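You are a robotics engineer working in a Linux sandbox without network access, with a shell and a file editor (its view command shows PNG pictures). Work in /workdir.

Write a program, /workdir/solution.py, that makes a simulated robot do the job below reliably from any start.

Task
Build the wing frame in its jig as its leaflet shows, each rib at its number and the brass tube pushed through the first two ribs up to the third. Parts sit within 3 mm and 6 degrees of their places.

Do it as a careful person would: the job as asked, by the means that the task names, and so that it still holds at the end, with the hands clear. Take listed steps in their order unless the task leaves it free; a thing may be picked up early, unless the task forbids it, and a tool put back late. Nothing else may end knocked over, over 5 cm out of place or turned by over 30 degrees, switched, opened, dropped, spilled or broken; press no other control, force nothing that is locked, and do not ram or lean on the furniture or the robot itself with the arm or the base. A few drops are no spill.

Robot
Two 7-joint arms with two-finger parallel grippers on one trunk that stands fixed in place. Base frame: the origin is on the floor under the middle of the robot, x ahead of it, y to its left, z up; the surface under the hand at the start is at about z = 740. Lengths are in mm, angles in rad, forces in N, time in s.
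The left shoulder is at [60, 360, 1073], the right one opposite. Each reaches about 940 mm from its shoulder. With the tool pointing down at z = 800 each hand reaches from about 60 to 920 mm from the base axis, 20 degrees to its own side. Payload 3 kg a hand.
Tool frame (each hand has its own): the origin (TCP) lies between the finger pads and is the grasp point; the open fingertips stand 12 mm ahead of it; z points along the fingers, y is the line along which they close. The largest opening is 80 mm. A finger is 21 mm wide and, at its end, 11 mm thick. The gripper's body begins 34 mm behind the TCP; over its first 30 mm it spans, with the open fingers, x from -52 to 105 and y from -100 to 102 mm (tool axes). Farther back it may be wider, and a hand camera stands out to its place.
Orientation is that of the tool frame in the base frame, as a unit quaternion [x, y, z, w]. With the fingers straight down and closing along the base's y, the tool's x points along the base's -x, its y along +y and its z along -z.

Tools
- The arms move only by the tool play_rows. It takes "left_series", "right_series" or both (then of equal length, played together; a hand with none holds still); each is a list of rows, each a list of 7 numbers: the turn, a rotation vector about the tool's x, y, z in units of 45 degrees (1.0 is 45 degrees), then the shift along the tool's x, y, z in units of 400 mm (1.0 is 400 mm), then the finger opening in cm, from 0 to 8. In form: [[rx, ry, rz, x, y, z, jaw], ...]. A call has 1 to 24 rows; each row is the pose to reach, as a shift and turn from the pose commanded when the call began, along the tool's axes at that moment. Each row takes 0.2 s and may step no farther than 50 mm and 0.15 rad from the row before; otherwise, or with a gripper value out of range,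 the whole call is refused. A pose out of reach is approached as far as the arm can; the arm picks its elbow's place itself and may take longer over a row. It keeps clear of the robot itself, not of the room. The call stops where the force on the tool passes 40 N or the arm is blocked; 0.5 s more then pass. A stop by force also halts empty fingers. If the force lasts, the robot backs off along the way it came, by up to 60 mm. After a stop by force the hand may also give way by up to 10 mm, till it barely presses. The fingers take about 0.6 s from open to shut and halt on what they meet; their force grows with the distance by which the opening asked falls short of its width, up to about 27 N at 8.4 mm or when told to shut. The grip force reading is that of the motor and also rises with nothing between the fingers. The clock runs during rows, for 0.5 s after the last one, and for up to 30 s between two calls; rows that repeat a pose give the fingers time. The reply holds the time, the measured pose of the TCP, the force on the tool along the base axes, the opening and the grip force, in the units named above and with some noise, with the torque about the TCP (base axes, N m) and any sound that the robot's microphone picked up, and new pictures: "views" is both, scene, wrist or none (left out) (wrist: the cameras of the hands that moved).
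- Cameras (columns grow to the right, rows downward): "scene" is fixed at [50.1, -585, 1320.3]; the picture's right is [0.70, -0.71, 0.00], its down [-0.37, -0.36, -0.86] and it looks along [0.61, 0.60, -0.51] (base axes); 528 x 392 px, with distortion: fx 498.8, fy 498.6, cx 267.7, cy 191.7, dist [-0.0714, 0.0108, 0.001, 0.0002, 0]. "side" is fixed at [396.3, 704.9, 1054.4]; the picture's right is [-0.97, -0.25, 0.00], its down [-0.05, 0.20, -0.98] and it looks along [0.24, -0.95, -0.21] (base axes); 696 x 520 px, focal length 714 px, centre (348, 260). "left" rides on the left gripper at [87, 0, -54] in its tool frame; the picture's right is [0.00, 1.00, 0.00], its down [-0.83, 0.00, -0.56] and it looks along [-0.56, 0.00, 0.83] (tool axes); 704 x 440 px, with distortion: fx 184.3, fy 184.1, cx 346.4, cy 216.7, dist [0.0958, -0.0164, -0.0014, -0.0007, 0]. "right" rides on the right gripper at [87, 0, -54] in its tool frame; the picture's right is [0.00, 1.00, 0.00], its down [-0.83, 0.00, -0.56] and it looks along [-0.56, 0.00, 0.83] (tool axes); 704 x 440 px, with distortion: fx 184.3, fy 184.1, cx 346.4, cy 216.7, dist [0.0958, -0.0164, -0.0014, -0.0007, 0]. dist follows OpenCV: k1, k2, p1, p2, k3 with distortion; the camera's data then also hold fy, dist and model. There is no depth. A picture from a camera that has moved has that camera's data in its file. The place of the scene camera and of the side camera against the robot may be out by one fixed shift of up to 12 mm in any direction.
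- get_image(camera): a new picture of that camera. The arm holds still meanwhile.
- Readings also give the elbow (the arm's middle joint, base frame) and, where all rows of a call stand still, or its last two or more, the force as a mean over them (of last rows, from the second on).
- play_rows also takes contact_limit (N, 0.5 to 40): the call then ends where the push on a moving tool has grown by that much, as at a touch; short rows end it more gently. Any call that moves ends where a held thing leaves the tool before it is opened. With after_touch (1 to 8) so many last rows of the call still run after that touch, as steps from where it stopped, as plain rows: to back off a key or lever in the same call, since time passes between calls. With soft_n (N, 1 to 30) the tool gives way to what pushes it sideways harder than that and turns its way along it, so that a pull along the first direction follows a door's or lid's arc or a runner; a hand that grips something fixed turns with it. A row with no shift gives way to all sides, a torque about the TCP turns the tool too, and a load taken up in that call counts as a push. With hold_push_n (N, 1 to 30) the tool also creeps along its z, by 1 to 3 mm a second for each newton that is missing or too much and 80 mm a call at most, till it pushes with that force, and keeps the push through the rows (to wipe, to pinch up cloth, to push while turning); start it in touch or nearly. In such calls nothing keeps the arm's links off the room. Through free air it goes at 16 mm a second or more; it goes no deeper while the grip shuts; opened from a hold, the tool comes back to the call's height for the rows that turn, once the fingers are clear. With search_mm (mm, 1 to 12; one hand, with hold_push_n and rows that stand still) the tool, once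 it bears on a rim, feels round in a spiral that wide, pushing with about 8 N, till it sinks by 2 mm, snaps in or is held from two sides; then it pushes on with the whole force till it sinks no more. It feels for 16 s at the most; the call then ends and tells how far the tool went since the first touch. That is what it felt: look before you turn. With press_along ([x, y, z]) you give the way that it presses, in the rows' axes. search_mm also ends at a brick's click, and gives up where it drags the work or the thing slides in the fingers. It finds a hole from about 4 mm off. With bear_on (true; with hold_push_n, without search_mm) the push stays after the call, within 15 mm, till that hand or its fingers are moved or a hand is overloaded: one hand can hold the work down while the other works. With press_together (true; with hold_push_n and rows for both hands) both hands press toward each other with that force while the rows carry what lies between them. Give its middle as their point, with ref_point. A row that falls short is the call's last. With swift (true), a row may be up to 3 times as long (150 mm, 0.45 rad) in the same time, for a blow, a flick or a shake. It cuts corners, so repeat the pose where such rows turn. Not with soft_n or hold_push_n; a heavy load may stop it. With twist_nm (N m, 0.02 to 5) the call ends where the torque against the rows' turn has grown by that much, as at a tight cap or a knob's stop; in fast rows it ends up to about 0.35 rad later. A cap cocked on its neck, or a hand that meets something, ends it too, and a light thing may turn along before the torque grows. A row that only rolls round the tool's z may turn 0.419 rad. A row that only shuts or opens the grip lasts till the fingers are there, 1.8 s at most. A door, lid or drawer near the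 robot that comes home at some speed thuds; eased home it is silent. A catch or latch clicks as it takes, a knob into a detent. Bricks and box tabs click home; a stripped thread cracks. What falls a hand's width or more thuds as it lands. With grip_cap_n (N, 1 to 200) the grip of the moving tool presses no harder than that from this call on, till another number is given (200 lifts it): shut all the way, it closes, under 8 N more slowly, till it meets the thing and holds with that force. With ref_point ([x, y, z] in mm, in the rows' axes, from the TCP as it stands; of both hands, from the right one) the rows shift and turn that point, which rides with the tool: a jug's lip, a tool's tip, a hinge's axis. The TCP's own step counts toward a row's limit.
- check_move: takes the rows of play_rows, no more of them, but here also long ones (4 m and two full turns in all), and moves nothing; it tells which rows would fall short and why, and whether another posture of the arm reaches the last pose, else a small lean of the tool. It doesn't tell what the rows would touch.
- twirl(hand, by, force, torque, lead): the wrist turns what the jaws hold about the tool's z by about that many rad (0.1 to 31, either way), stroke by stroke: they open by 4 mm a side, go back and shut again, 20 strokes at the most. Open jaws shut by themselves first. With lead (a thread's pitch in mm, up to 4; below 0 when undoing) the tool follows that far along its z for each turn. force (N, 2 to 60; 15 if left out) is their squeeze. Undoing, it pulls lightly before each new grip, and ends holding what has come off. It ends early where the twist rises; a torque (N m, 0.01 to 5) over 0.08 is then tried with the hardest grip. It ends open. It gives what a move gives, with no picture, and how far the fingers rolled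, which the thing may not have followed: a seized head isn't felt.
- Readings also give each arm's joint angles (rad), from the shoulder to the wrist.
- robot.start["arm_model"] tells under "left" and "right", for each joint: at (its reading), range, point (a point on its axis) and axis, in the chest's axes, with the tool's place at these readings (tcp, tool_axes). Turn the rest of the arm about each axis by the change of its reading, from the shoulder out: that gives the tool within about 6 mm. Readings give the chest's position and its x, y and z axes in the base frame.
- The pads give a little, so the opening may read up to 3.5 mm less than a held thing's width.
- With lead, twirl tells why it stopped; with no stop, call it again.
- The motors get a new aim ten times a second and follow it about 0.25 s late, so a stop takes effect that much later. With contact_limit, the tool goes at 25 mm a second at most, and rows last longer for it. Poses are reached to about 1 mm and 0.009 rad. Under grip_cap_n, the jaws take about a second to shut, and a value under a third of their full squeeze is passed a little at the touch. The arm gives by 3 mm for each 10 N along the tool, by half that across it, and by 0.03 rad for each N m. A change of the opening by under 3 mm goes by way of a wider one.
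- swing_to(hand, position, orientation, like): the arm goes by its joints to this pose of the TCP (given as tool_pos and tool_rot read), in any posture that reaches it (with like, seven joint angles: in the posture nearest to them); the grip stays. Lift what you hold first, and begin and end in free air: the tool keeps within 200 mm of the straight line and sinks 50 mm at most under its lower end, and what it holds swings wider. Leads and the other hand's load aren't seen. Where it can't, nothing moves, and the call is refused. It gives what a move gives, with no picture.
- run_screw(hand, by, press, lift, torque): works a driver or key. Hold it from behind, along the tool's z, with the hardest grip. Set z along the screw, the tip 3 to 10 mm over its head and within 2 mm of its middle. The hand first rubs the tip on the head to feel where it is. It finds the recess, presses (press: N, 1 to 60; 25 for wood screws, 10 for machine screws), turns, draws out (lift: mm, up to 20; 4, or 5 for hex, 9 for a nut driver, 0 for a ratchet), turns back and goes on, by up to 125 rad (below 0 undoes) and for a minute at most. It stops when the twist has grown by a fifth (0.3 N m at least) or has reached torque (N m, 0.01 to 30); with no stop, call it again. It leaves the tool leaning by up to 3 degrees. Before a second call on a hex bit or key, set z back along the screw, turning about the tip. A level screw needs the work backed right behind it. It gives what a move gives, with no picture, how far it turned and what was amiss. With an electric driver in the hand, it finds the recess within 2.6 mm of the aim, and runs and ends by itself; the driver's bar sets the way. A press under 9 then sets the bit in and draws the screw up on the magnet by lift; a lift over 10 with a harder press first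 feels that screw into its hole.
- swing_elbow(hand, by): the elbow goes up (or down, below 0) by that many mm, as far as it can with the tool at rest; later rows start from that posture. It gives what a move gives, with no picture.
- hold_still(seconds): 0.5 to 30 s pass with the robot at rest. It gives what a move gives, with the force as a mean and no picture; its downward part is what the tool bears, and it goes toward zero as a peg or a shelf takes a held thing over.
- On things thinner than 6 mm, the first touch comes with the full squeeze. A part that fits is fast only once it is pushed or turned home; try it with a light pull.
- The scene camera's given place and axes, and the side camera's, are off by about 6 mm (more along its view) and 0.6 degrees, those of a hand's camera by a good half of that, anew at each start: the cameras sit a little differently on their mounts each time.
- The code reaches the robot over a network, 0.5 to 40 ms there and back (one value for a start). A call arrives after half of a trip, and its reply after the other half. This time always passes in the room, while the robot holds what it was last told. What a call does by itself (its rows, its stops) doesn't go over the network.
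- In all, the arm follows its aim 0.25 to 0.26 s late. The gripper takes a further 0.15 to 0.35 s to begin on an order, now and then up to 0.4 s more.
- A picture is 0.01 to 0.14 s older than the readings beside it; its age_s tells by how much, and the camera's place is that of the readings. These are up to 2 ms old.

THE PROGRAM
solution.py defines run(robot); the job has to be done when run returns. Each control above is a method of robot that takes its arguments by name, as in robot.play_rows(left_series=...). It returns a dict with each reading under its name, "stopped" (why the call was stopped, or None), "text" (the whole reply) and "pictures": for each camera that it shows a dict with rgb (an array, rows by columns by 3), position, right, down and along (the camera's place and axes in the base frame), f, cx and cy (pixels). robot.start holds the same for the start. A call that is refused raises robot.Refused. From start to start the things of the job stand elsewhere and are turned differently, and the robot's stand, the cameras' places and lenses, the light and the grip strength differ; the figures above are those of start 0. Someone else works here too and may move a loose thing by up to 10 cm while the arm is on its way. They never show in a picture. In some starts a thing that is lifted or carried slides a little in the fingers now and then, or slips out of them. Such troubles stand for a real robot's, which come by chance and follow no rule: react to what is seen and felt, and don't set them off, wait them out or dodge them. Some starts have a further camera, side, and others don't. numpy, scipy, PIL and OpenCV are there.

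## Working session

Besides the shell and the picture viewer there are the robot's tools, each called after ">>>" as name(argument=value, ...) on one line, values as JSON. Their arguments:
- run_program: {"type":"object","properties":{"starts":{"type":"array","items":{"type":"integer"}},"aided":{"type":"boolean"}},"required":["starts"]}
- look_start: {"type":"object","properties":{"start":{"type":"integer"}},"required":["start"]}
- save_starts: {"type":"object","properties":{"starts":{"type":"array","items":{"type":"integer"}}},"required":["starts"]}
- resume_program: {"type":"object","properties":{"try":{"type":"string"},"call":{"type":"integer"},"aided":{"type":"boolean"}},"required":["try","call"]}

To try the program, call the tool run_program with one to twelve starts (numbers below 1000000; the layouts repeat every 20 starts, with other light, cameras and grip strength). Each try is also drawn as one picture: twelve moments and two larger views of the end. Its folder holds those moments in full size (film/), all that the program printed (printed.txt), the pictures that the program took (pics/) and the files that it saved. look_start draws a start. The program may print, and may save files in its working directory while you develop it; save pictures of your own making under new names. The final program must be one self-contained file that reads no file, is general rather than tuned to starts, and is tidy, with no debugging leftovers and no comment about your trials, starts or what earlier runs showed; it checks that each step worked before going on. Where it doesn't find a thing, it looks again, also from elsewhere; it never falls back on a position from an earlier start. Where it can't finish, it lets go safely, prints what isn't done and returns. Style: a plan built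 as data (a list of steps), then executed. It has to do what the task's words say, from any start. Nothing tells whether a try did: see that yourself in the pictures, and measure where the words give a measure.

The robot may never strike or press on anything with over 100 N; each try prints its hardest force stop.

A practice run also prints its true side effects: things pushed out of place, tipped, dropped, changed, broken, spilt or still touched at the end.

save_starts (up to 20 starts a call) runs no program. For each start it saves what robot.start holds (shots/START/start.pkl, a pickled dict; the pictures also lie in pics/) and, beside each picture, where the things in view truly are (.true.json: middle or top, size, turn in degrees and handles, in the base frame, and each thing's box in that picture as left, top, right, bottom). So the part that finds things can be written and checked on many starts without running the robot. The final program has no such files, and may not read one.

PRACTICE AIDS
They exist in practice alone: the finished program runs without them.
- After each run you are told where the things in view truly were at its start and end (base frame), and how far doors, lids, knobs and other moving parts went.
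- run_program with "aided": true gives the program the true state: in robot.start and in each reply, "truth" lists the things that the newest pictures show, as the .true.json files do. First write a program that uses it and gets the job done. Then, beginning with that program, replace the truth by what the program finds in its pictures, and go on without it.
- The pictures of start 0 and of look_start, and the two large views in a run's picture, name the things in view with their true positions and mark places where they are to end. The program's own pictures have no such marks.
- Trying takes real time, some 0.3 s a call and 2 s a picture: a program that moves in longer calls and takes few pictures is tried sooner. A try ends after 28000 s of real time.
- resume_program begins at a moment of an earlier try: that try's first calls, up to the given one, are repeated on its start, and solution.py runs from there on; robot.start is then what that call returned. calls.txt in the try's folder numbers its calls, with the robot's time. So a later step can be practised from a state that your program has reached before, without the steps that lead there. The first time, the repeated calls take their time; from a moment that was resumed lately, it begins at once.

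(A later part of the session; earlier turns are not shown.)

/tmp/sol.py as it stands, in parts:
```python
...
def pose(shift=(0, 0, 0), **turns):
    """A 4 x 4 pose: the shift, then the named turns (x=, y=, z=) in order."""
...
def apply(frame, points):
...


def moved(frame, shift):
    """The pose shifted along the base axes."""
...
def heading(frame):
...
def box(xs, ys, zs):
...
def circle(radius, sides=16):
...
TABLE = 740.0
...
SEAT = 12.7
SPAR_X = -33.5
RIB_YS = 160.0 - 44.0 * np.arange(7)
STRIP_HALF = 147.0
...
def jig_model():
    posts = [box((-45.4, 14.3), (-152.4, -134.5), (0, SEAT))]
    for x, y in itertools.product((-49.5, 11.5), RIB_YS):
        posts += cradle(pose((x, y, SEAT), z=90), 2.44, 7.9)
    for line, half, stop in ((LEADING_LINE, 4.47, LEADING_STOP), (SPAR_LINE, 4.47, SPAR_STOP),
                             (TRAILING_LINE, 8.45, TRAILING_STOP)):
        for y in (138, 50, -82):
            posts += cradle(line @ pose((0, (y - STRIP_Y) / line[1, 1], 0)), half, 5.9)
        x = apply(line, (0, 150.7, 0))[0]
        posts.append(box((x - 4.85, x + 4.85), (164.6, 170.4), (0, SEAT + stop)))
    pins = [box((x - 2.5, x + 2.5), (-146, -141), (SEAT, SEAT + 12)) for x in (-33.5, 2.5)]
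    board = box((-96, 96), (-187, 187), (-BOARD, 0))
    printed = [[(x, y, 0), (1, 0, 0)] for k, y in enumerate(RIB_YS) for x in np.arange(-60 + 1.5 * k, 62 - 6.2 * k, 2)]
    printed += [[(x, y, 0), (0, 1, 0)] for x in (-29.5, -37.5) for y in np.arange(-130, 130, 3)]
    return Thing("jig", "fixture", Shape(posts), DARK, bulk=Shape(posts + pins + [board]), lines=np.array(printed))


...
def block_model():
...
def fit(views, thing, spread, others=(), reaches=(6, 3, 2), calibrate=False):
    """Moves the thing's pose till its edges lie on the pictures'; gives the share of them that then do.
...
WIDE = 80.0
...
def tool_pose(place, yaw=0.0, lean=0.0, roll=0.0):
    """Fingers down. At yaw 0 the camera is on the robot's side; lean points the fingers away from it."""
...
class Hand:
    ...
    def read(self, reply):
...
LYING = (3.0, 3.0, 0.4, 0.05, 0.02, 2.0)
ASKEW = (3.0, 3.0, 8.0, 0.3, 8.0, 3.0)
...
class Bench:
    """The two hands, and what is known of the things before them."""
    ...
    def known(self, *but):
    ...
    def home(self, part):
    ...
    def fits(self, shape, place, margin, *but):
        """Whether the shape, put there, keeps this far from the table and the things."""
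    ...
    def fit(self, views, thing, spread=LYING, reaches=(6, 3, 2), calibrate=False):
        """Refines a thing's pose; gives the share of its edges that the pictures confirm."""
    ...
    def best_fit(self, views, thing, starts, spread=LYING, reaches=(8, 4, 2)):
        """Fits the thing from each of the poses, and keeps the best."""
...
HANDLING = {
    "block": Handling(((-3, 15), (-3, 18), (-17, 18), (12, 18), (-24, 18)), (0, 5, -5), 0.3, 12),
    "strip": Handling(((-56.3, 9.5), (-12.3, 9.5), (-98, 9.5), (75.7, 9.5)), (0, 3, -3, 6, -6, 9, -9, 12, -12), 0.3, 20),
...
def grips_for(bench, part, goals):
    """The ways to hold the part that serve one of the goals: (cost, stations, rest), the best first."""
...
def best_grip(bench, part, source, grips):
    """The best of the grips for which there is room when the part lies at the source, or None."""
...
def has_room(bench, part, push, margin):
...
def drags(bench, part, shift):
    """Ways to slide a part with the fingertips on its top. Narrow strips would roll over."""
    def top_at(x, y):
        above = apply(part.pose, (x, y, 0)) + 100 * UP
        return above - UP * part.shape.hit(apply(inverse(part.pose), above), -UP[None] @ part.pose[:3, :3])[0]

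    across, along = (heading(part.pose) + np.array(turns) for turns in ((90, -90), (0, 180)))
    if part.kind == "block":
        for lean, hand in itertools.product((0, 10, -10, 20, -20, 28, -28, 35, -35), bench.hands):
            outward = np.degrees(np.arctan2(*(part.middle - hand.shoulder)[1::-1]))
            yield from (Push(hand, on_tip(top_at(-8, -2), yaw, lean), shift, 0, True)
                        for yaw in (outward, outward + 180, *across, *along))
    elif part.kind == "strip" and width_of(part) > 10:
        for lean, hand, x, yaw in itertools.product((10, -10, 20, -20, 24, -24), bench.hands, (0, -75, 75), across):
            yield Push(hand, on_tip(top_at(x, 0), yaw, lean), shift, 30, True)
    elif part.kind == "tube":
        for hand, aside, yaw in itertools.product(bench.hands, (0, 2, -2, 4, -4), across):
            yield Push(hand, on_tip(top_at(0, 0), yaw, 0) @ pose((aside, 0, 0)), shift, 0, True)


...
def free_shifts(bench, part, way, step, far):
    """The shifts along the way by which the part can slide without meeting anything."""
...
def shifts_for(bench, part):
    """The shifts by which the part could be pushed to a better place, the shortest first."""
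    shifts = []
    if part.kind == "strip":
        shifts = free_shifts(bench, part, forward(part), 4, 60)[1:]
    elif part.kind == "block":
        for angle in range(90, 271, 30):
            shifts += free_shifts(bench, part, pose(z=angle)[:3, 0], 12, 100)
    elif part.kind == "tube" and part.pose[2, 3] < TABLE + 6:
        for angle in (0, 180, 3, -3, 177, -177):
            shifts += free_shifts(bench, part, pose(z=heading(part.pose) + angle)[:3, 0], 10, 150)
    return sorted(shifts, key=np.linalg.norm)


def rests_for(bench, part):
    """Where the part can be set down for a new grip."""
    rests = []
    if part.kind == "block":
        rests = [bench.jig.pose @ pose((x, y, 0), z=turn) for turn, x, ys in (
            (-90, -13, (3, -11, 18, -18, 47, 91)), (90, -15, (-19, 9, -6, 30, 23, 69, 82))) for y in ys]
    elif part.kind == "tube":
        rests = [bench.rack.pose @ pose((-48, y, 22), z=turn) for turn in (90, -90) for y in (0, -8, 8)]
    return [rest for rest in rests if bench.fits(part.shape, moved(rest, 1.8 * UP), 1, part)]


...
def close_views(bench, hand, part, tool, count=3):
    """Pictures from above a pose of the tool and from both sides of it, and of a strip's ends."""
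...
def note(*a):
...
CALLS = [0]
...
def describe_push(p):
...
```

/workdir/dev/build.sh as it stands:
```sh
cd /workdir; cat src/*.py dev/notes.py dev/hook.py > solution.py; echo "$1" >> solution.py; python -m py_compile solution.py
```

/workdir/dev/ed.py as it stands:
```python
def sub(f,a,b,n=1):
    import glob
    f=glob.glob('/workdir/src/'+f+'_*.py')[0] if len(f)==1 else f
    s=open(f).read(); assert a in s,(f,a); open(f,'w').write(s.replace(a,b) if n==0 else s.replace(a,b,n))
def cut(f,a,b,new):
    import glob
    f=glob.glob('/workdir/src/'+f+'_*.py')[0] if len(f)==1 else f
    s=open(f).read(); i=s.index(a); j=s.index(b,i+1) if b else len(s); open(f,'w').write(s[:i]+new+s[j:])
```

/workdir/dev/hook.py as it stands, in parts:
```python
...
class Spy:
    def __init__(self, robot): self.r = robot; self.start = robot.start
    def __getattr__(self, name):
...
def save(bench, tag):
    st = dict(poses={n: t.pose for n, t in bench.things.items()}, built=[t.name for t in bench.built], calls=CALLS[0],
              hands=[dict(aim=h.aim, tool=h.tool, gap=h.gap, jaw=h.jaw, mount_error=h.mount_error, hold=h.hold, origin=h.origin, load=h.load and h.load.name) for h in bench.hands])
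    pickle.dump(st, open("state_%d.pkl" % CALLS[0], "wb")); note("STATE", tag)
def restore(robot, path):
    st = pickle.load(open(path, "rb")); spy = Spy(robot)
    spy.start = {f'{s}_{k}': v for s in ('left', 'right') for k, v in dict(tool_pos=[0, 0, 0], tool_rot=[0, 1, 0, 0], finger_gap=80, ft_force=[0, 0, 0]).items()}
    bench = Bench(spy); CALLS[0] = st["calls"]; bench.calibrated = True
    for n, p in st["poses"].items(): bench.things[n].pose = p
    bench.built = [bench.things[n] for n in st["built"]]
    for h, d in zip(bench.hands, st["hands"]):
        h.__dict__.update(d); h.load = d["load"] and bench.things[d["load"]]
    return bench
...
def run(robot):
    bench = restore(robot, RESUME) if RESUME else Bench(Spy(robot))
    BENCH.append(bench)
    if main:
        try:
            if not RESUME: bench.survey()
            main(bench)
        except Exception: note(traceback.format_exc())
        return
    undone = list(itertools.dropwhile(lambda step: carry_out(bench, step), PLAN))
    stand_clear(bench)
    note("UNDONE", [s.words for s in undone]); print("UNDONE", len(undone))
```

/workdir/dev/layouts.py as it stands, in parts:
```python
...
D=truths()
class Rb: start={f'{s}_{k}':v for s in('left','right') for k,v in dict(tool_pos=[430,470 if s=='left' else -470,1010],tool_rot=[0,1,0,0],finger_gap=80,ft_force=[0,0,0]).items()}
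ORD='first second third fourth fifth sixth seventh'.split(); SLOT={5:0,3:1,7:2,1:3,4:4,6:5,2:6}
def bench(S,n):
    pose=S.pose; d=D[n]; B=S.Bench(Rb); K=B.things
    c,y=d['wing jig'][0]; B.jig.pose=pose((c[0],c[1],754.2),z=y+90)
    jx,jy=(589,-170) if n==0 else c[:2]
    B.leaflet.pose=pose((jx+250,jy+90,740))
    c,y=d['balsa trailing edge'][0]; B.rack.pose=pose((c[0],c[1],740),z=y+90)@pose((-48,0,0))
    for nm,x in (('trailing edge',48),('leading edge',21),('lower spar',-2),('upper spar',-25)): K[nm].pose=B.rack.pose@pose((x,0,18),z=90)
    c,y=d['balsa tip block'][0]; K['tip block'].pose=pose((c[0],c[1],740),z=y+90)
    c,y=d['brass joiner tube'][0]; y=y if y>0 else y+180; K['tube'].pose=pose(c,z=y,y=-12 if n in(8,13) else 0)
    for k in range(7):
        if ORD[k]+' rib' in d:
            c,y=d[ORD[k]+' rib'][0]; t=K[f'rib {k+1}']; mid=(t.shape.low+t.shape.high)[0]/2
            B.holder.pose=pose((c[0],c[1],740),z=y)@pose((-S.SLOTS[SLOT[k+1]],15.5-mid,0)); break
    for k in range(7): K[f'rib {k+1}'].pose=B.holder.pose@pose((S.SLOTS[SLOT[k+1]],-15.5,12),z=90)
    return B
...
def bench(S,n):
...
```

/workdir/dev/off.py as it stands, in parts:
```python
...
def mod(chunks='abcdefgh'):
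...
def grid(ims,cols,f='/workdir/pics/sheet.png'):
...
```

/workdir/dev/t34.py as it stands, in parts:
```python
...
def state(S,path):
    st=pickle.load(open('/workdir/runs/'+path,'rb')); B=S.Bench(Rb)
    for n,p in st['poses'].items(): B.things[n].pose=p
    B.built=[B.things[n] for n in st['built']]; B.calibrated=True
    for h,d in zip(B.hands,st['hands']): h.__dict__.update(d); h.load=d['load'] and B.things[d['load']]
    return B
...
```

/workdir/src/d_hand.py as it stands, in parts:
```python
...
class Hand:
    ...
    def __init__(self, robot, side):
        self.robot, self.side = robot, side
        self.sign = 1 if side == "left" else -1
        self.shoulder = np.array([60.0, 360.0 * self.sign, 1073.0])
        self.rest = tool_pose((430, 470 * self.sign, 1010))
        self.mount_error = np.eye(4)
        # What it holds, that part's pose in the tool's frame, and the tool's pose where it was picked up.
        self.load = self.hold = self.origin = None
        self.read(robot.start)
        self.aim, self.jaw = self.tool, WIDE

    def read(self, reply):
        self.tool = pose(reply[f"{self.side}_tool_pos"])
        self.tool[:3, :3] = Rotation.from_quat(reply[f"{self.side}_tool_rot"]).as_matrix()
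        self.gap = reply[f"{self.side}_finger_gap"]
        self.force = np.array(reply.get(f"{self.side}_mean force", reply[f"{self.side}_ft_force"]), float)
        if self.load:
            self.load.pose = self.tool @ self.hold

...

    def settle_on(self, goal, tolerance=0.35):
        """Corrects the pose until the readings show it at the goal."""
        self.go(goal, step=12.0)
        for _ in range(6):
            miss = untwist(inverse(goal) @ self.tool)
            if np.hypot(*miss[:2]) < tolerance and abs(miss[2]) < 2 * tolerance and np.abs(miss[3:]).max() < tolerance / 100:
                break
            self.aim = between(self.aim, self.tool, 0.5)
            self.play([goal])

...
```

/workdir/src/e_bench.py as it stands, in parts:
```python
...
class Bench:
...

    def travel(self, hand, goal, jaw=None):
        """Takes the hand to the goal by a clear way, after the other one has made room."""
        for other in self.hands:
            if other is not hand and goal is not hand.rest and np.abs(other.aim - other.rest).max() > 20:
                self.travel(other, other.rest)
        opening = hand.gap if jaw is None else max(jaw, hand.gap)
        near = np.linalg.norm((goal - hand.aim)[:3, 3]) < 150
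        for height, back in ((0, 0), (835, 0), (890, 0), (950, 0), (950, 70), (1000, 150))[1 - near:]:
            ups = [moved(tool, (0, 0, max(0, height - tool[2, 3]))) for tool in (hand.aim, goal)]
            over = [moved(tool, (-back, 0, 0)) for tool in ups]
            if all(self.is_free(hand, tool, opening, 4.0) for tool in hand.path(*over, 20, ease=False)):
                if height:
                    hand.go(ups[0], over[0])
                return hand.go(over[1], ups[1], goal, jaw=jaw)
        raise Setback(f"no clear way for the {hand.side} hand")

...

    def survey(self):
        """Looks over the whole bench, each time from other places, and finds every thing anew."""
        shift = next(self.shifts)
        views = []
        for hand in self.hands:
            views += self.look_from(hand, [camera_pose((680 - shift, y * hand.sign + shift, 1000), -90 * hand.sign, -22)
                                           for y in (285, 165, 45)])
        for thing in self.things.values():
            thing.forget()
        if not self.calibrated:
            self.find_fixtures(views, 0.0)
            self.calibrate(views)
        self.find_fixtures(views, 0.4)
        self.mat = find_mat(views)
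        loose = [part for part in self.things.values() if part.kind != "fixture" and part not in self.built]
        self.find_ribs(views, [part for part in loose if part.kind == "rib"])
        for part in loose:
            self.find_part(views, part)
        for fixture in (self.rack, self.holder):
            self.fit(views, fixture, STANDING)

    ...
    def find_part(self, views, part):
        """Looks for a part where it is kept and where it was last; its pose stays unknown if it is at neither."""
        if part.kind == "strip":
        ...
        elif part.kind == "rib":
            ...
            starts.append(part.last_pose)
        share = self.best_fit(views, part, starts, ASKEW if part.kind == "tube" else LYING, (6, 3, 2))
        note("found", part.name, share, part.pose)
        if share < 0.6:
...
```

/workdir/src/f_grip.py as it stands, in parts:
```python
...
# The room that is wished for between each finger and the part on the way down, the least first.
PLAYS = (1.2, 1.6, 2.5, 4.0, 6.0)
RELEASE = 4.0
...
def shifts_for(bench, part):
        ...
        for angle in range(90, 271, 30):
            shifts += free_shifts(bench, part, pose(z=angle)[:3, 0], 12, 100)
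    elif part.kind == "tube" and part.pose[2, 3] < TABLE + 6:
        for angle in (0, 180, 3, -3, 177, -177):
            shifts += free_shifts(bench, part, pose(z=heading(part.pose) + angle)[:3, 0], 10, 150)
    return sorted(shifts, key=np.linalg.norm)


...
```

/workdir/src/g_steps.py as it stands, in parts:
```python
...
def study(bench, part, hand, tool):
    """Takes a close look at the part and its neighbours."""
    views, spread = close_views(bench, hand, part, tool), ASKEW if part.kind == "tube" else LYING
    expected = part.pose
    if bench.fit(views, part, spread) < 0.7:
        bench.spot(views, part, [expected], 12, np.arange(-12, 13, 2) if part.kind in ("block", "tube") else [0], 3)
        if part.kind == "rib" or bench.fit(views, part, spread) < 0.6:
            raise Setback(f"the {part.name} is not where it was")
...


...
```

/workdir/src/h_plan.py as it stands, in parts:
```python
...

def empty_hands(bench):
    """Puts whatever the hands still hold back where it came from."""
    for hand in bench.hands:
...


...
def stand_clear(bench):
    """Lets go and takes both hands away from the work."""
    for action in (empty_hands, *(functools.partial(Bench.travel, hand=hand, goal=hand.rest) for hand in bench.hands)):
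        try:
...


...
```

```bash
cd /workdir/dev; (timeout 560 python mc.py moved 8 0 1 2 3 4 5 6 7 8 9 > /tmp/a.txt &) ; timeout 560 python mc.py moved 8 10 11 12 13 14 15 16 17 18 19 > /tmp/b.txt; sleep 5; cat /tmp/a.txt /tmp/b.txt | cut -c1-200; grep -h "tip block" ../all.txt | cut -c1-70 | tr '\n' ';' | sed 's/balsa tip block//g; s/\[[0-9. ,]*\] \([-0-9.]*\) /\1/g' | cut -c1-900
```

```text
0 FAIL 15s (798 61 97) NONE | NONE | NONE | NONE | NONE | NONE
0 FAIL 15s (784 64 100) NONE | NONE | NONE | NONE | NONE | NONE
0 FAIL 19s (805 66 99) NONE | NONE | NONE | NONE | NONE | NONE
12 FAIL 15s (859 7 86) NONE | NONE | NONE | NONE | NONE | NONE
16 FAIL 14s (848 100 80) NONE | NONE | NONE | 57 L x-3 z18 l8 r5 o34 c45 REST drag:L y-18 l20 by(-31 18) | 36 L x-3 z15 l8 o42 c26 REST drag:L y-18 l10 by(-12 21) | 28 L x-3 z18 l8 r5 o44 c29 REST 
    [796.0, 156.0, 750.0] 8.0[740.;    [823.0, 250.0, 750.0] 17.0[740;    [721.0, 39.0, 750.0] -15.0[740;    [809.0, 211.0, 750.0] 21.0[740;    [738.0, 89.0, 750.0] -13.0[740;    [788.0, 216.0, 750.0] -2.0[740;    [720.0, 199.0, 750.0] -17.0[74;    [765.0, 101.0, 750.0] 9.0[740.;    [793.0, 183.0, 750.0] 3.0[740.;    [780.0, 89.0, 750.0] 21.0[740.;    [766.0, 167.0, 750.0] 8.0[740.;    [769.0, 108.0, 750.0] -17.0[74;    [852.0, 85.0, 750.0] -3.0[740.;    [770.0, 46.0, 750.0] -5.0[740.;    [830.0, 137.0, 750.0] 13.0[740;    [724.0, 203.0, 750.0] 5.0[740.;    [842.0, 1.0, 750.0] -10.0[740.;    [729.0, 102.0, 750.0] 3.0[740.;    [724.0, 183.0, 750.0] 7.0[740.;    [828.0, 266.0, 750.0] -2.0[740;
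```

```bash
cd /workdir/dev; cat > t40.py <<'EOF'
from layouts import *
import t36
S=t36.S; pose=S.pose; ims=[]
for n,(x,y,a) in ((0,(798,61,97)),(12,(859,7,86)),(16,(848,100,80)),(12,(852,85,87))):
    B=bench(S,n); p=B.things['tip block']; p.pose=pose((x,y,740),z=a); home=B.home(p)
    direct=S.grips_for(B,p,[(0,[home],None)]); goals=[(6,[r],r) for r in S.rests_for(B,p) if S.best_grip(B,p,r,direct)]
    grips=direct+S.grips_for(B,p,goals)
    im=np.full((560,480,3),255,np.uint8); px=lambda c:(int(c[0]-440),int(300-c[1]))
    for t in B.known():
        c=S.apply(t.pose,t.bulk.corners)
        if t.name=='leaflet': c=c[c[:,2]<741]
        cv2.polylines(im,[cv2.convexHull(np.int32([px(q) for q in c]))],True,(200,100,0) if t.kind!='fixture' else (0,0,0))
    cv2.polylines(im,[cv2.convexHull(np.int32([px(q) for q in B.mat]))],True,(0,150,0))
    free={tuple(s.round()) for s in S.shifts_for(B,p)}
    for s in free: cv2.circle(im,px(p.pose[:3,3]+s),1,(0,0,0),-1)
    for dx in range(-160,30,10):
        for dy in range(-130,131,10):
            src=S.moved(p.pose,(dx,dy,0))
            if B.fits(p.shape,S.moved(src,1.8*S.UP),1,p):
                g=S.best_grip(B,p,src,grips)
                if g: cv2.circle(im,px(src[:3,3]),3,(255,0,0) if g.hand.side=='right' else (0,0,255),1)
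    print(n,x,y,len(free),[S.describe_push(q) for q in S.drags(B,p,np.array([-10.,-5,0])) if S.has_room(B,p,q,1.0)][:8])
    ims.append(im)
grid(ims,4)
EOF
python t40.py
```

```text
0 798 61 26 ['drag:L y-22 l10 by(-10 -5)', 'drag:L y7 l10 by(-10 -5)', 'drag:L y-22 l20 by(-10 -5)', 'drag:L y7 l20 by(-10 -5)', 'drag:L y158 l-20 by(-10 -5)', 'drag:L y-173 l-20 by(-10 -5)', 'drag:R y30 l28 by(-10 -5)', 'drag:R y-150 l-28 by(-10 -5)']
12 859 7 32 []
16 848 100 29 ['drag:L y-18 l20 by(-10 -5)', 'drag:L y-10 l20 by(-10 -5)', 'drag:L y162 l-20 by(-10 -5)', 'drag:L y170 l-20 by(-10 -5)', 'drag:L y-18 l28 by(-10 -5)', 'drag:L y-10 l28 by(-10 -5)', 'drag:L y162 l-28 by(-10 -5)', 'drag:L y170 l-28 by(-10 -5)']
12 852 85 37 ['drag:L y-19 l20 by(-10 -5)', 'drag:L y161 l-20 by(-10 -5)', 'drag:L y161 l-28 by(-10 -5)', 'drag:L y177 l-28 by(-10 -5)', 'drag:L y161 l-35 by(-10 -5)', 'drag:L y177 l-35 by(-10 -5)']
```

View /workdir/pics/sheet.png

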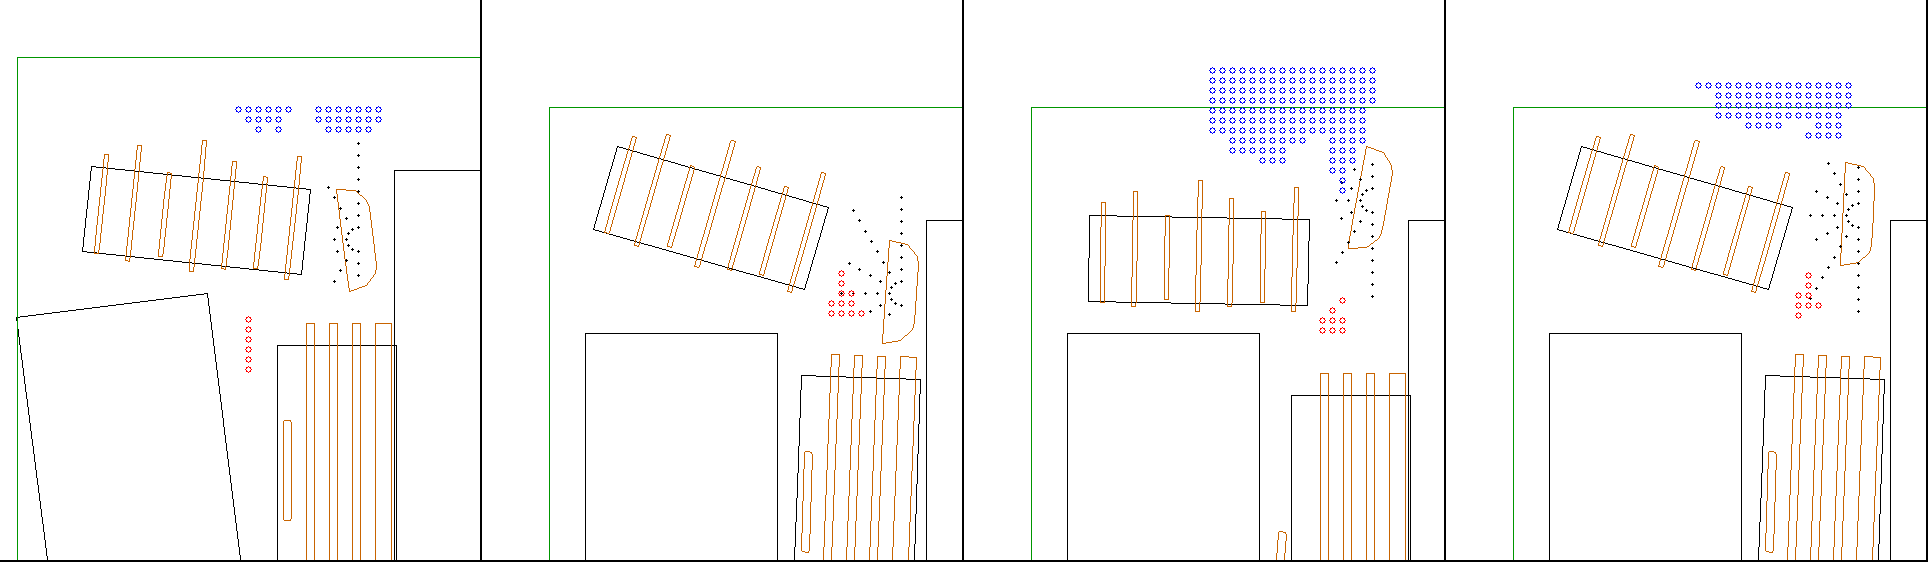

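```bash
cd /workdir/dev; cat > /tmp/e10.py <<'EOF'
from ed import *
cut('f','''        rests = [bench.jig.pose @ pose((x, y, 0), z=turn) for turn, x, ys in (''','''    elif part.kind == "tube":
        rests''','''        rests = [bench.jig.pose @ pose((x, y + aside, SEAT + RIB_CRADLE), z=turn)
                 for y in RIB_YS[1:4] for turn, x, aside in ((0, -13, -1.5), (180, -25, 1.5))]
''')
sub('b','2.44, 7.9)','2.44, RIB_CRADLE)')
sub('b','SPAR_X = -33.5\n','RIB_CRADLE = 7.9\nSPAR_X = -33.5\n')
sub('f','(12, 18), (-24, 18))','(10, 15), (-24, 18))')
sub('f','range(90, 271, 30)','range(75, 286, 15)')
EOF
PYTHONPATH=. python /tmp/e10.py; python t40.py; python - <<'EOF'
from off import *
from scipy.spatial import Delaunay
S=mod('ab'); c=S.block_model().shape.corners; d=Delaunay(c); T=c[d.simplices]; v=abs(np.linalg.det(T[:,1:]-T[:,:1])); print((T.mean(1)*v[:,None]).sum(0)/v.sum())
EOF
```

```text
0 798 61 55 ['drag:L y-22 l10 by(-10 -5)', 'drag:L y7 l10 by(-10 -5)', 'drag:L y-22 l20 by(-10 -5)', 'drag:L y7 l20 by(-10 -5)', 'drag:L y158 l-20 by(-10 -5)', 'drag:L y-173 l-20 by(-10 -5)', 'drag:R y30 l28 by(-10 -5)', 'drag:R y-150 l-28 by(-10 -5)']
12 859 7 64 []
16 848 100 62 ['drag:L y-18 l20 by(-10 -5)', 'drag:L y-10 l20 by(-10 -5)', 'drag:L y162 l-20 by(-10 -5)', 'drag:L y170 l-20 by(-10 -5)', 'drag:L y-18 l28 by(-10 -5)', 'drag:L y-10 l28 by(-10 -5)', 'drag:L y162 l-28 by(-10 -5)', 'drag:L y170 l-28 by(-10 -5)']
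12 852 85 76 ['drag:L y-19 l20 by(-10 -5)', 'drag:L y161 l-20 by(-10 -5)', 'drag:L y161 l-28 by(-10 -5)', 'drag:L y177 l-28 by(-10 -5)', 'drag:L y161 l-35 by(-10 -5)', 'drag:L y177 l-35 by(-10 -5)']
[-6.45  1.58  7.42]
```

View /workdir/pics/sheet.png

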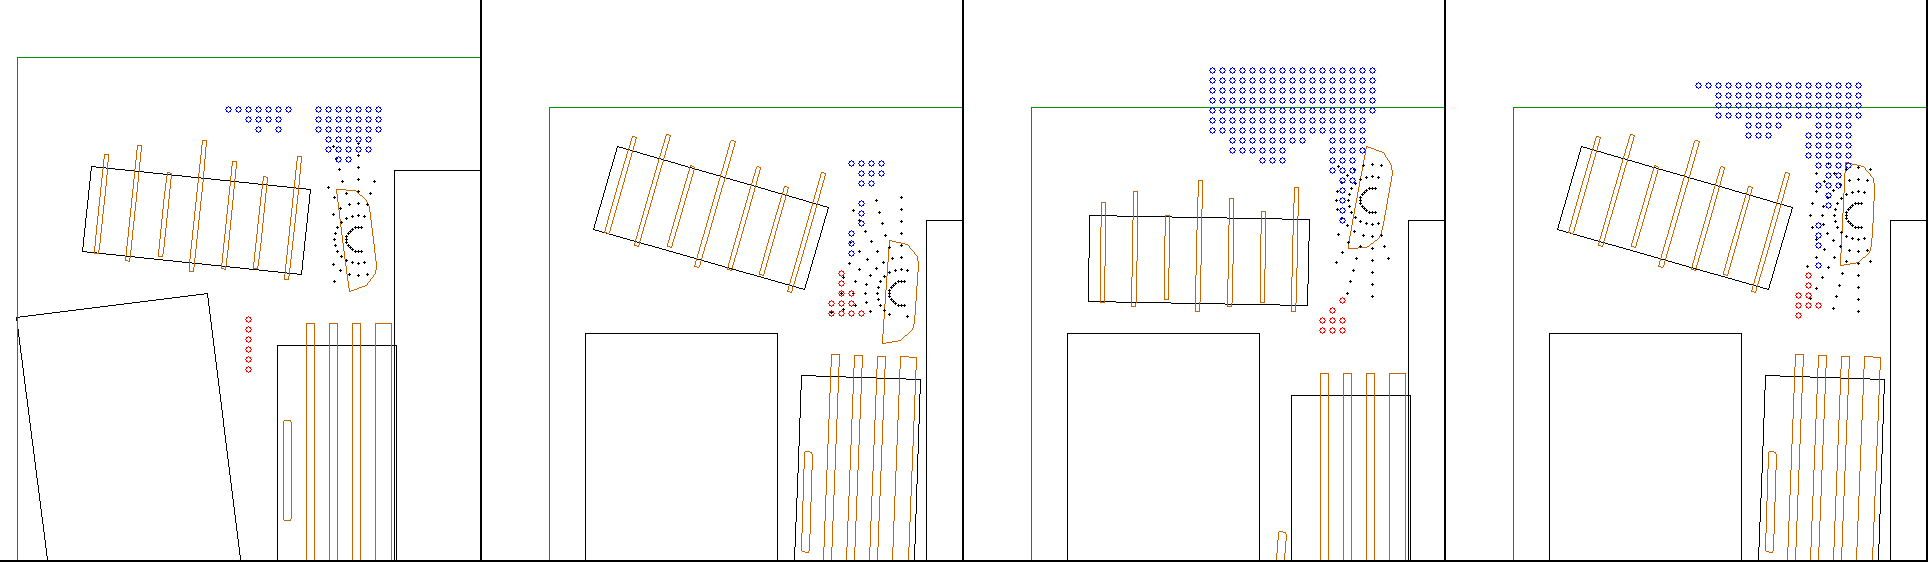

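```bash
cd /workdir/dev; cat > /tmp/e11.py <<'EOF'
from ed import *
sub('e','''    def survey(self):''','''    def fit_loose(self, views, part, starts):
        """Fits a loose part. The tube may lie aslant, unless it is down on the table."""
        share = self.best_fit(views, part, starts, ASKEW if part.kind == "tube" else LYING, (6, 3, 2))
        if part.kind == "tube" and part.pose[2, 3] < TABLE + 6.5:
            share = self.best_fit(views, part, [pose((*part.pose[:2, 3], TABLE + 4), z=heading(part.pose))], LYING, (4, 2))
        return share

    def survey(self):''')
sub('e','''share = self.best_fit(views, part, starts, ASKEW if part.kind == "tube" else LYING, (6, 3, 2))
        note("found"''','''share = self.fit_loose(views, part, starts)
        note("found"''')
sub('g','''    views, spread = close_views(bench, hand, part, tool), ASKEW if part.kind == "tube" else LYING
    expected = part.pose
    if bench.fit(views, part, spread) < 0.7:''','''    views, expected = close_views(bench, hand, part, tool), part.pose
    if bench.fit_loose(views, part, [expected]) < 0.7:''')
sub('g','bench.fit(views, part, spread) < 0.6:','bench.fit_loose(views, part, [part.pose]) < 0.6:')
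sub('d','self.rest = tool_pose((430, 470 * self.sign, 1010))','self.rest = tool_pose((600, 560 * self.sign, 1000))')
sub('d','''        self.aim, self.jaw = self.tool, WIDE
''','''        self.aim, self.jaw, self.first_joints = self.tool, WIDE, self.joints
''')
sub('d','''        self.gap = reply[f"{self.side}_finger_gap"]
''','''        self.gap, self.joints = reply[f"{self.side}_finger_gap"], list(reply[f"{self.side}_joint angles"])
''')
sub('d','''    def settle_on(self''','''    def unwind(self):
        """Swings the arm back to its first posture if its shoulder has wound round, which would shorten its reach."""
        if abs(self.joints[0] - self.first_joints[0]) > 1.8:
            note("UNWIND", self.joints)
            with contextlib.suppress(self.robot.Refused):
                self.read(self.robot.swing_to(hand=self.side, position=self.aim[:3, 3].tolist(), like=self.first_joints,
                                              orientation=Rotation.from_matrix(self.aim[:3, :3]).as_quat().tolist()))
                self.aim = self.tool
            note("UNWOUND", self.joints, self.tool)

    def settle_on(self''')
sub('e','''    def travel(self, hand, goal, jaw=None):
        """Takes the hand to the goal by a clear way, after the other one has made room."""
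        for other in self.hands:
            if other is not hand and goal is not hand.rest and np.abs(other.aim - other.rest).max() > 20:
                self.travel(other, other.rest)
''','''    def park(self, hand):
        if np.abs(hand.aim - hand.rest).max() > 20:
            self.travel(hand, hand.rest, alone=False)
            note("parked", hand.joints)
            hand.unwind()

    def travel(self, hand, goal, jaw=None, alone=True):
        """Takes the hand to the goal by a clear way; to be alone, it waits for the other one to make room."""
        for other in self.hands:
            if alone and other is not hand:
                self.park(other)
''')
sub('h','functools.partial(Bench.travel, hand=hand, goal=hand.rest)','functools.partial(Bench.park, hand=hand)')
sub('h','''                empty_hands(bench)
                bench.survey()''','''                stand_clear(bench)
                bench.survey()''')
sub('f','12, 100)','12, 125)')
sub('/workdir/dev/hook.py','self.start = robot.start','self.start = robot.start; self.Refused = robot.Refused')
sub('/workdir/dev/hook.py','finger_gap=80, ft_force=[0, 0, 0]).items()}','finger_gap=80, ft_force=[0, 0, 0], **{"joint angles": [0, 0, 0, 2.3, 0, 0.9, 0]}).items()}')
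sub('/workdir/dev/hook.py','calls=CALLS[0],','calls=CALLS[0], mat=bench.mat,')
sub('/workdir/dev/hook.py','bench.calibrated = True\n','bench.calibrated = True\n    bench.mat = st.get("mat", box((500, 998), (-450, st["poses"]["jig"][1, 3] + 413), (740,)))\n')
sub('/workdir/dev/layouts.py','ft_force=[0,0,0])','ft_force=[0,0,0],**{"joint angles":[0]*7})')
sub('/workdir/dev/t34.py','B.calibrated=True','B.calibrated=True; B.mat=st.get("mat",S.box((500,998),(-450,st["poses"]["jig"][1,3]+413),(740,)))')
EOF
PYTHONPATH=. python /tmp/e11.py; (V=1 timeout 500 python mc.py block 2 0 12 14 16 1 19 > /tmp/a.txt; timeout 300 python mc.py moved 8 0 12 16 >> /tmp/a.txt ) & V=1 timeout 200 python mc.py tube 2 1 16 8 13 > /tmp/b.txt;  V=1 timeout 300 python mc.py strips 2 1 14 19 16 12 0 >> /tmp/b.txt; wait; cat /tmp/a.txt /tmp/b.txt | cut -c1-250
```

```text
0 ok 9s (796 156 98) 21 Lf x-3 z15 l16 o42 c21 REST  | 3 R x-3 z15 o42 c3 
0 ok 9s (796 156 98) 23 Lf x-3 z18 l16 o42 c24 REST  | 3 R x-3 z15 o42 c3 
12 ok 12s (852 85 87) 41 Lf x-3 z18 l8 o42 c28 REST drag:L y161 l-28 by(-30 52) | 29 Lf x-3 z18 l16 r5 o44 c29 REST  | 3 R x-3 z15 o42 c3 
12 ok 12s (852 85 87) 41 Lf x-3 z18 l8 o42 c28 REST drag:L y161 l-28 by(-30 52) | 29 Lf x-3 z18 l16 o42 c30 REST  | 3 R x-3 z15 o42 c3 
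14 ok 16s (830 137 103) 28 Lf x-3 z15 o42 c17 REST drag:L y-16 l10 by(-35 9) | 16 Lf x-3 z15 o42 c17 REST  | 3 R x-3 z15 o42 c3 
14 ok 17s (830 137 103) 28 Lf x-3 z15 o42 c17 REST drag:L y-16 l10 by(-35 9) | 17 Lf x-3 z15 o42 c17 REST  | 3 R x-3 z15 o42 c3 
16 ok 8s (842 1 80) 30 R x-17 z18 l8 r5 o44 c17 drag:R y-155 l-35 by(-42 -24) | 16 R x-17 z18 l16 o42 c16 
16 ok 8s (842 1 80) 30 R x-17 z18 l8 r5 o44 c17 drag:R y-155 l-35 by(-42 -24) | 18 R x-17 z18 l8 r5 o44 c18 
1 ok 4s (823 250 107) 16 Lf x-3 z18 l-8 r5 o44 c17 
1 ok 3s (823 250 107) 16 Lf x-3 z18 l-8 r5 o44 c17 
19 ok 10s (828 266 88) 16 L x-3 z15 l8 o42 c6 drag:L y-7 l-0 by(-6 23) | 6 L x-3 z15 l8 o42 c6 
19 ok 8s (828 266 88) 16 L x-3 z15 l8 o42 c6 drag:L y-7 by(-6 23) | 6 L x-3 z15 l8 o42 c6 
1 ok 5s (823 250 107) 34 Lf x18 z9 o20 c15 drag:L y-179 by(-3 130) | 14 Lf x18 z9 o20 c15 
1 ok 6s (823 250 107) 34 Lf x18 z9 o13 c20 drag:L y1 l-0 by(2 70) | 19 Lf x18 z9 o13 c20 
16 ok 12s (842 1 80) NONE | 38 R x30 z9 o13 c20 drag:R y176 by(-8 -110) | 25 R x30 z9 o20 c16 drag:R y176 by(-1 -10) | NONE | 20 R x30 z9 o13 c20 
16 FAIL 19s (842 1 80) NONE | NONE | NONE | NONE | NONE | NONE
8 ok 1s (793 183 93) 36 R x30 z9 l16 o13 c36 
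8 ok 1s (793 183 93) 33 R x30 z9 l8 o11 c33 
13 ok 1s (770 46 85) 10 R x18 z9 o20 c11 
13 ok 1s (770 46 85) 10 R x18 z9 o20 c11 
1 ok 8s (823 250 107) 24 R x-56 r9 o11 c24  | 26 R x-56 r9 o15 c16 rake:R y0 l20 by(-22 -0) | 17 R x-56 r9 o15 c17  | 28 R x-56 r12 o25 c16 drag:R y-0 l24 by(-36 0) | 24 R x-56 r12 o20 c24  | 3 R x-56 o20 c3 
1 ok 8s (823 250 107) NONE | NONE | NONE | 24 R x-56 r6 o11 c24  | 26 R x-56 r9 o15 c16 rake:R y-0 l20 by(-22 0) | 20 R x-56 r9 o13 c21  | 28 R x-56 r6 o22 c15 drag:R y-0 l24 by(-52 0) | 11 R x-56 r6 o29 c12  | 3 R x-56 o20 c3 
14 ok 7s (830 137 103) 19 R x-56 r3 o11 c19  | 23 R x-56 r6 o14 c13 rake:R y-1 l16 by(-22 0) | 22 R x-56 l-8 r9 o13 c22  | 22 R x-56 r6 o25 c10 drag:R y-1 l20 by(-48 1) | 9 R x-56 r6 o25 c10  | 15 R x-98 l8 o13 c15 
14 ok 6s (830 137 103) 19 R x-56 r3 o11 c19  | 20 R x-56 r6 o17 c10 rake:R y-1 l16 by(-18 0) | 15 R x-56 r9 o15 c15  | 20 R x-56 r6 o29 c8 drag:R y-1 l20 by(-44 1) | 12 R x-56 r6 o22 c13  | 15 R x-98 l8 o13 c15 
19 ok 7s (828 266 88) 17 R x-56 o11 c18  | 20 R x-56 r6 o21 c11 rake:R y1 l16 by(-14 -0) | 20 R x-56 l-8 r6 o14 c20  | 21 R x-56 r3 o28 c8 drag:R y1 l20 by(-48 -1) | 8 R x-56 r6 o29 c8  | 14 R x-98 l16 o16 c15 
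19 ok 6s (828 266 88) 17 R x-56 o11 c18  | 19 R x-56 r6 o21 c10 rake:R y1 l16 by(-18 -0) | 9 R x-56 r6 o21 c10  | 21 R x-56 r3 o28 c9 drag:R y1 l20 by(-48 -1) | 9 R x-56 r6 o29 c9  | 10 R x-98 l8 o20 c11 
16 ok 9s (842 1 80) 21 R x-56 r6 o11 c21  | 23 R x-56 r6 o14 c13 rake:R y0 l16 by(-22 -0) | 12 R x-56 r6 o14 c13  | 25 R x-12 r6 o25 c12 drag:R y0 l20 by(-48 -0) | 15 R x-56 r9 o22 c15  | 3 R x-56 o20 c3 
16 ok 13s (842 1 80) NONE | 21 R x-12 r3 o11 c22  | 23 R x-56 r6 o14 c13 rake:R y0 l8 by(-22 -0) | 15 R x-56 r9 o15 c15  | 22 R x-56 r6 o25 c10 drag:R y-0 l20 by(-48 0) | 19 R x-56 r9 o20 c20  | 3 R x-56 o20 c3 
12 ok 9s (852 85 87) 16 R x-56 o10 c17  | 17 R x-56 r3 o17 c7 rake:R y-2 l8 by(-18 1) | 8 R x-56 r6 o21 c8  | 18 R x-56 r3 o28 c6 drag:R y-2 l10 by(-44 2) | 5 R x-56 r3 o28 c6  | 10 R x-98 l8 o20 c11 
12 ok 7s (852 85 87) 16 R x-56 o10 c17  | 15 R x-56 r3 o21 c6 rake:R y-2 l8 by(-14 0) | 17 R x-56 l-8 r9 o15 c18  | 18 R x-56 r3 o28 c6 rake:R y-2 l16 by(-46 2) | 5 R x-56 r3 o28 c6  | 10 R x76 o20 c11 
0 ok 20s (796 156 98) NONE | 19 R x-56 r3 o11 c19  | 25 R x-56 r9 o15 c15 rake:R y-0 l8 by(-18 0) | 19 R x-56 r9 o13 c20  | 22 R x-56 r6 o25 c10 drag:R y0 l10 by(-48 -0) | 19 R x-56 r9 o20 c20  | 10 R x76 o20 c11 
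0 ok 10s (796 156 98) 28 R x76 r6 o11 c29  | 23 R x-56 r6 o14 c13 rake:R y0 l8 by(-22 -0) | 15 R x-56 r9 o15 c15  | 23 R x-56 r3 o21 c10 drag:R y0 l10 by(-52 -0) | 8 R x-56 r6 o29 c8  | 10 R x-98 l8 o20 c11 
```

```bash
cd /workdir/dev; grep -c blocked ../runs/02[2-7]*/log.txt | grep -v ":0"; cat > /tmp/e12.py <<'EOF'
from ed import *
sub('f','PLAYS = (1.2, 1.6, 2.5, 4.0, 6.0)','PLAYS = (0.7, 1.2, 1.6, 2.5, 4.0, 6.0)')
sub('f','''        for angle in (0, 180, 3, -3, 177, -177):
            shifts += free_shifts(bench, part, pose(z=heading(part.pose) + angle)[:3, 0], 10, 150)''','''        for end, veer in itertools.product((0, 180), (0, 3, -3, 6, -6)):
            shifts += free_shifts(bench, part, pose(z=heading(part.pose) + end + veer)[:3, 0], 15, 170)''')
EOF
PYTHONPATH=. python /tmp/e12.py; (V=1 timeout 500 python mc.py tube 6 16 1 > /tmp/a.txt) & V=1 timeout 300 python mc.py strips 4 1 0 | cut -c1-150 > /tmp/b.txt; wait; cat /tmp/a.txt /tmp/b.txt | cut -c1-250
```

```text
../runs/025_start21/log.txt:1
16 ok 5s (842 1 80) 30 R x18 z9 o13 c16 drag:R y-4 by(3 -75) | 15 R x18 z9 o13 c16 
16 ok 4s (842 1 80) 31 R x18 z9 o13 c16 drag:R y-4 l-0 by(3 -90) | 15 R x18 z9 o13 c16 
16 ok 7s (842 1 80) NONE | 31 R x18 z9 o13 c16 drag:R y-4 by(3 -90) | 15 R x18 z9 o13 c16 
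16 ok 7s (842 1 80) 29 R x18 z9 o13 c16 drag:R y-4 l-0 by(2 -60) | 26 R x24 z9 o10 c27 
16 ok 6s (842 1 80) 49 R x18 z9 o9 c36 drag:R y-4 l-0 by(3 -60) | 24 R x18 z9 o10 c24 
16 ok 6s (842 1 80) 30 R x18 z9 o13 c16 drag:R y-4 by(3 -75) | 20 R x18 z9 o11 c20 
1 ok 7s (823 250 107) 34 Lf x18 z9 o13 c20 drag:L y1 by(3 75) | 24 Lf x18 z9 o11 c24 
1 ok 5s (823 250 107) 55 Lf x18 z9 o9 c40 drag:L y1 by(2 75) | 19 Lf x18 z9 o13 c20 
1 ok 7s (823 250 107) 34 Lf x18 z9 o13 c20 drag:L y1 by(3 75) | 19 Lf x18 z9 o13 c20 
1 ok 7s (823 250 107) 32 Lf x18 z9 o16 c16 drag:L y1 by(3 90) | 19 Lf x18 z9 o13 c20 
1 ok 7s (823 250 107) 33 Lf x18 z9 o16 c16 drag:L y1 l-0 by(4 105) | 19 Lf x18 z9 o13 c20 
1 ok 7s (823 250 107) 34 Lf x18 z9 o13 c20 drag:L y1 l-0 by(2 75) | 24 Lf x18 z9 o11 c24 
1 ok 8s (823 250 107) 24 R x-56 r9 o11 c24  | 26 R x-56 r9 o15 c16 rake:R y0 l20 by(-22 -0) | 17 R x-56 r9 o15 c17  | 28 R x-56 r12 o25 c16 drag:R y-0
1 ok 5s (823 250 107) 36 R x-56 r6 o10 c36  | 27 R x-56 r6 o14 c17 rake:R y0 l20 by(-22 -0) | 14 R x-56 r9 o18 c14  | 24 R x-56 r6 o29 c11 drag:R y-0 
1 ok 6s (823 250 107) 36 R x-56 r9 o10 c36  | 27 R x-56 r9 o15 c17 rake:R y-0 l20 by(-18 0) | 25 R x-56 r9 o15 c16 rake:R y0 l16 by(-10 -0) | 17 R x-5
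1 ok 5s (823 250 107) 35 R x-56 r9 o10 c36  | 26 R x-56 r9 o15 c16 rake:R y-0 l20 by(-22 0) | 16 R x-56 r9 o15 c17  | 28 R x-56 r6 o22 c15 drag:R y-0 
0 ok 10s (796 156 98) 21 R x-56 r6 o11 c21  | 23 R x-56 r6 o14 c13 rake:R y0 l8 by(-22 -0) | 12 R x-56 r6 o14 c13  | 25 R x-56 r6 o22 c13 drag:R y0 l1
0 ok 10s (796 156 98) 21 R x-56 r6 o11 c21  | 25 R x-56 r9 o15 c15 rake:R y0 l8 by(-18 -0) | 15 R x-56 r9 o15 c15  | 22 R x-56 r6 o25 c10 drag:R y0 l1
0 ok 11s (796 156 98) 21 R x-56 r6 o11 c21  | 23 R x-56 r6 o14 c13 rake:R y0 l8 by(-22 -0) | 12 R x-56 r6 o14 c13  | 25 R x-56 r6 o22 c13 drag:R y0 l1
0 ok 11s (796 156 98) 21 R x-56 r6 o11 c21  | 23 R x-56 r6 o14 c13 rake:R y0 l8 by(-22 -0) | 15 R x-56 r9 o15 c15  | 20 R x-56 r6 o29 c8 drag:R y0 l10
```

```bash
cd /workdir; sh dev/build.sh ''
```

```text
(no output)
```

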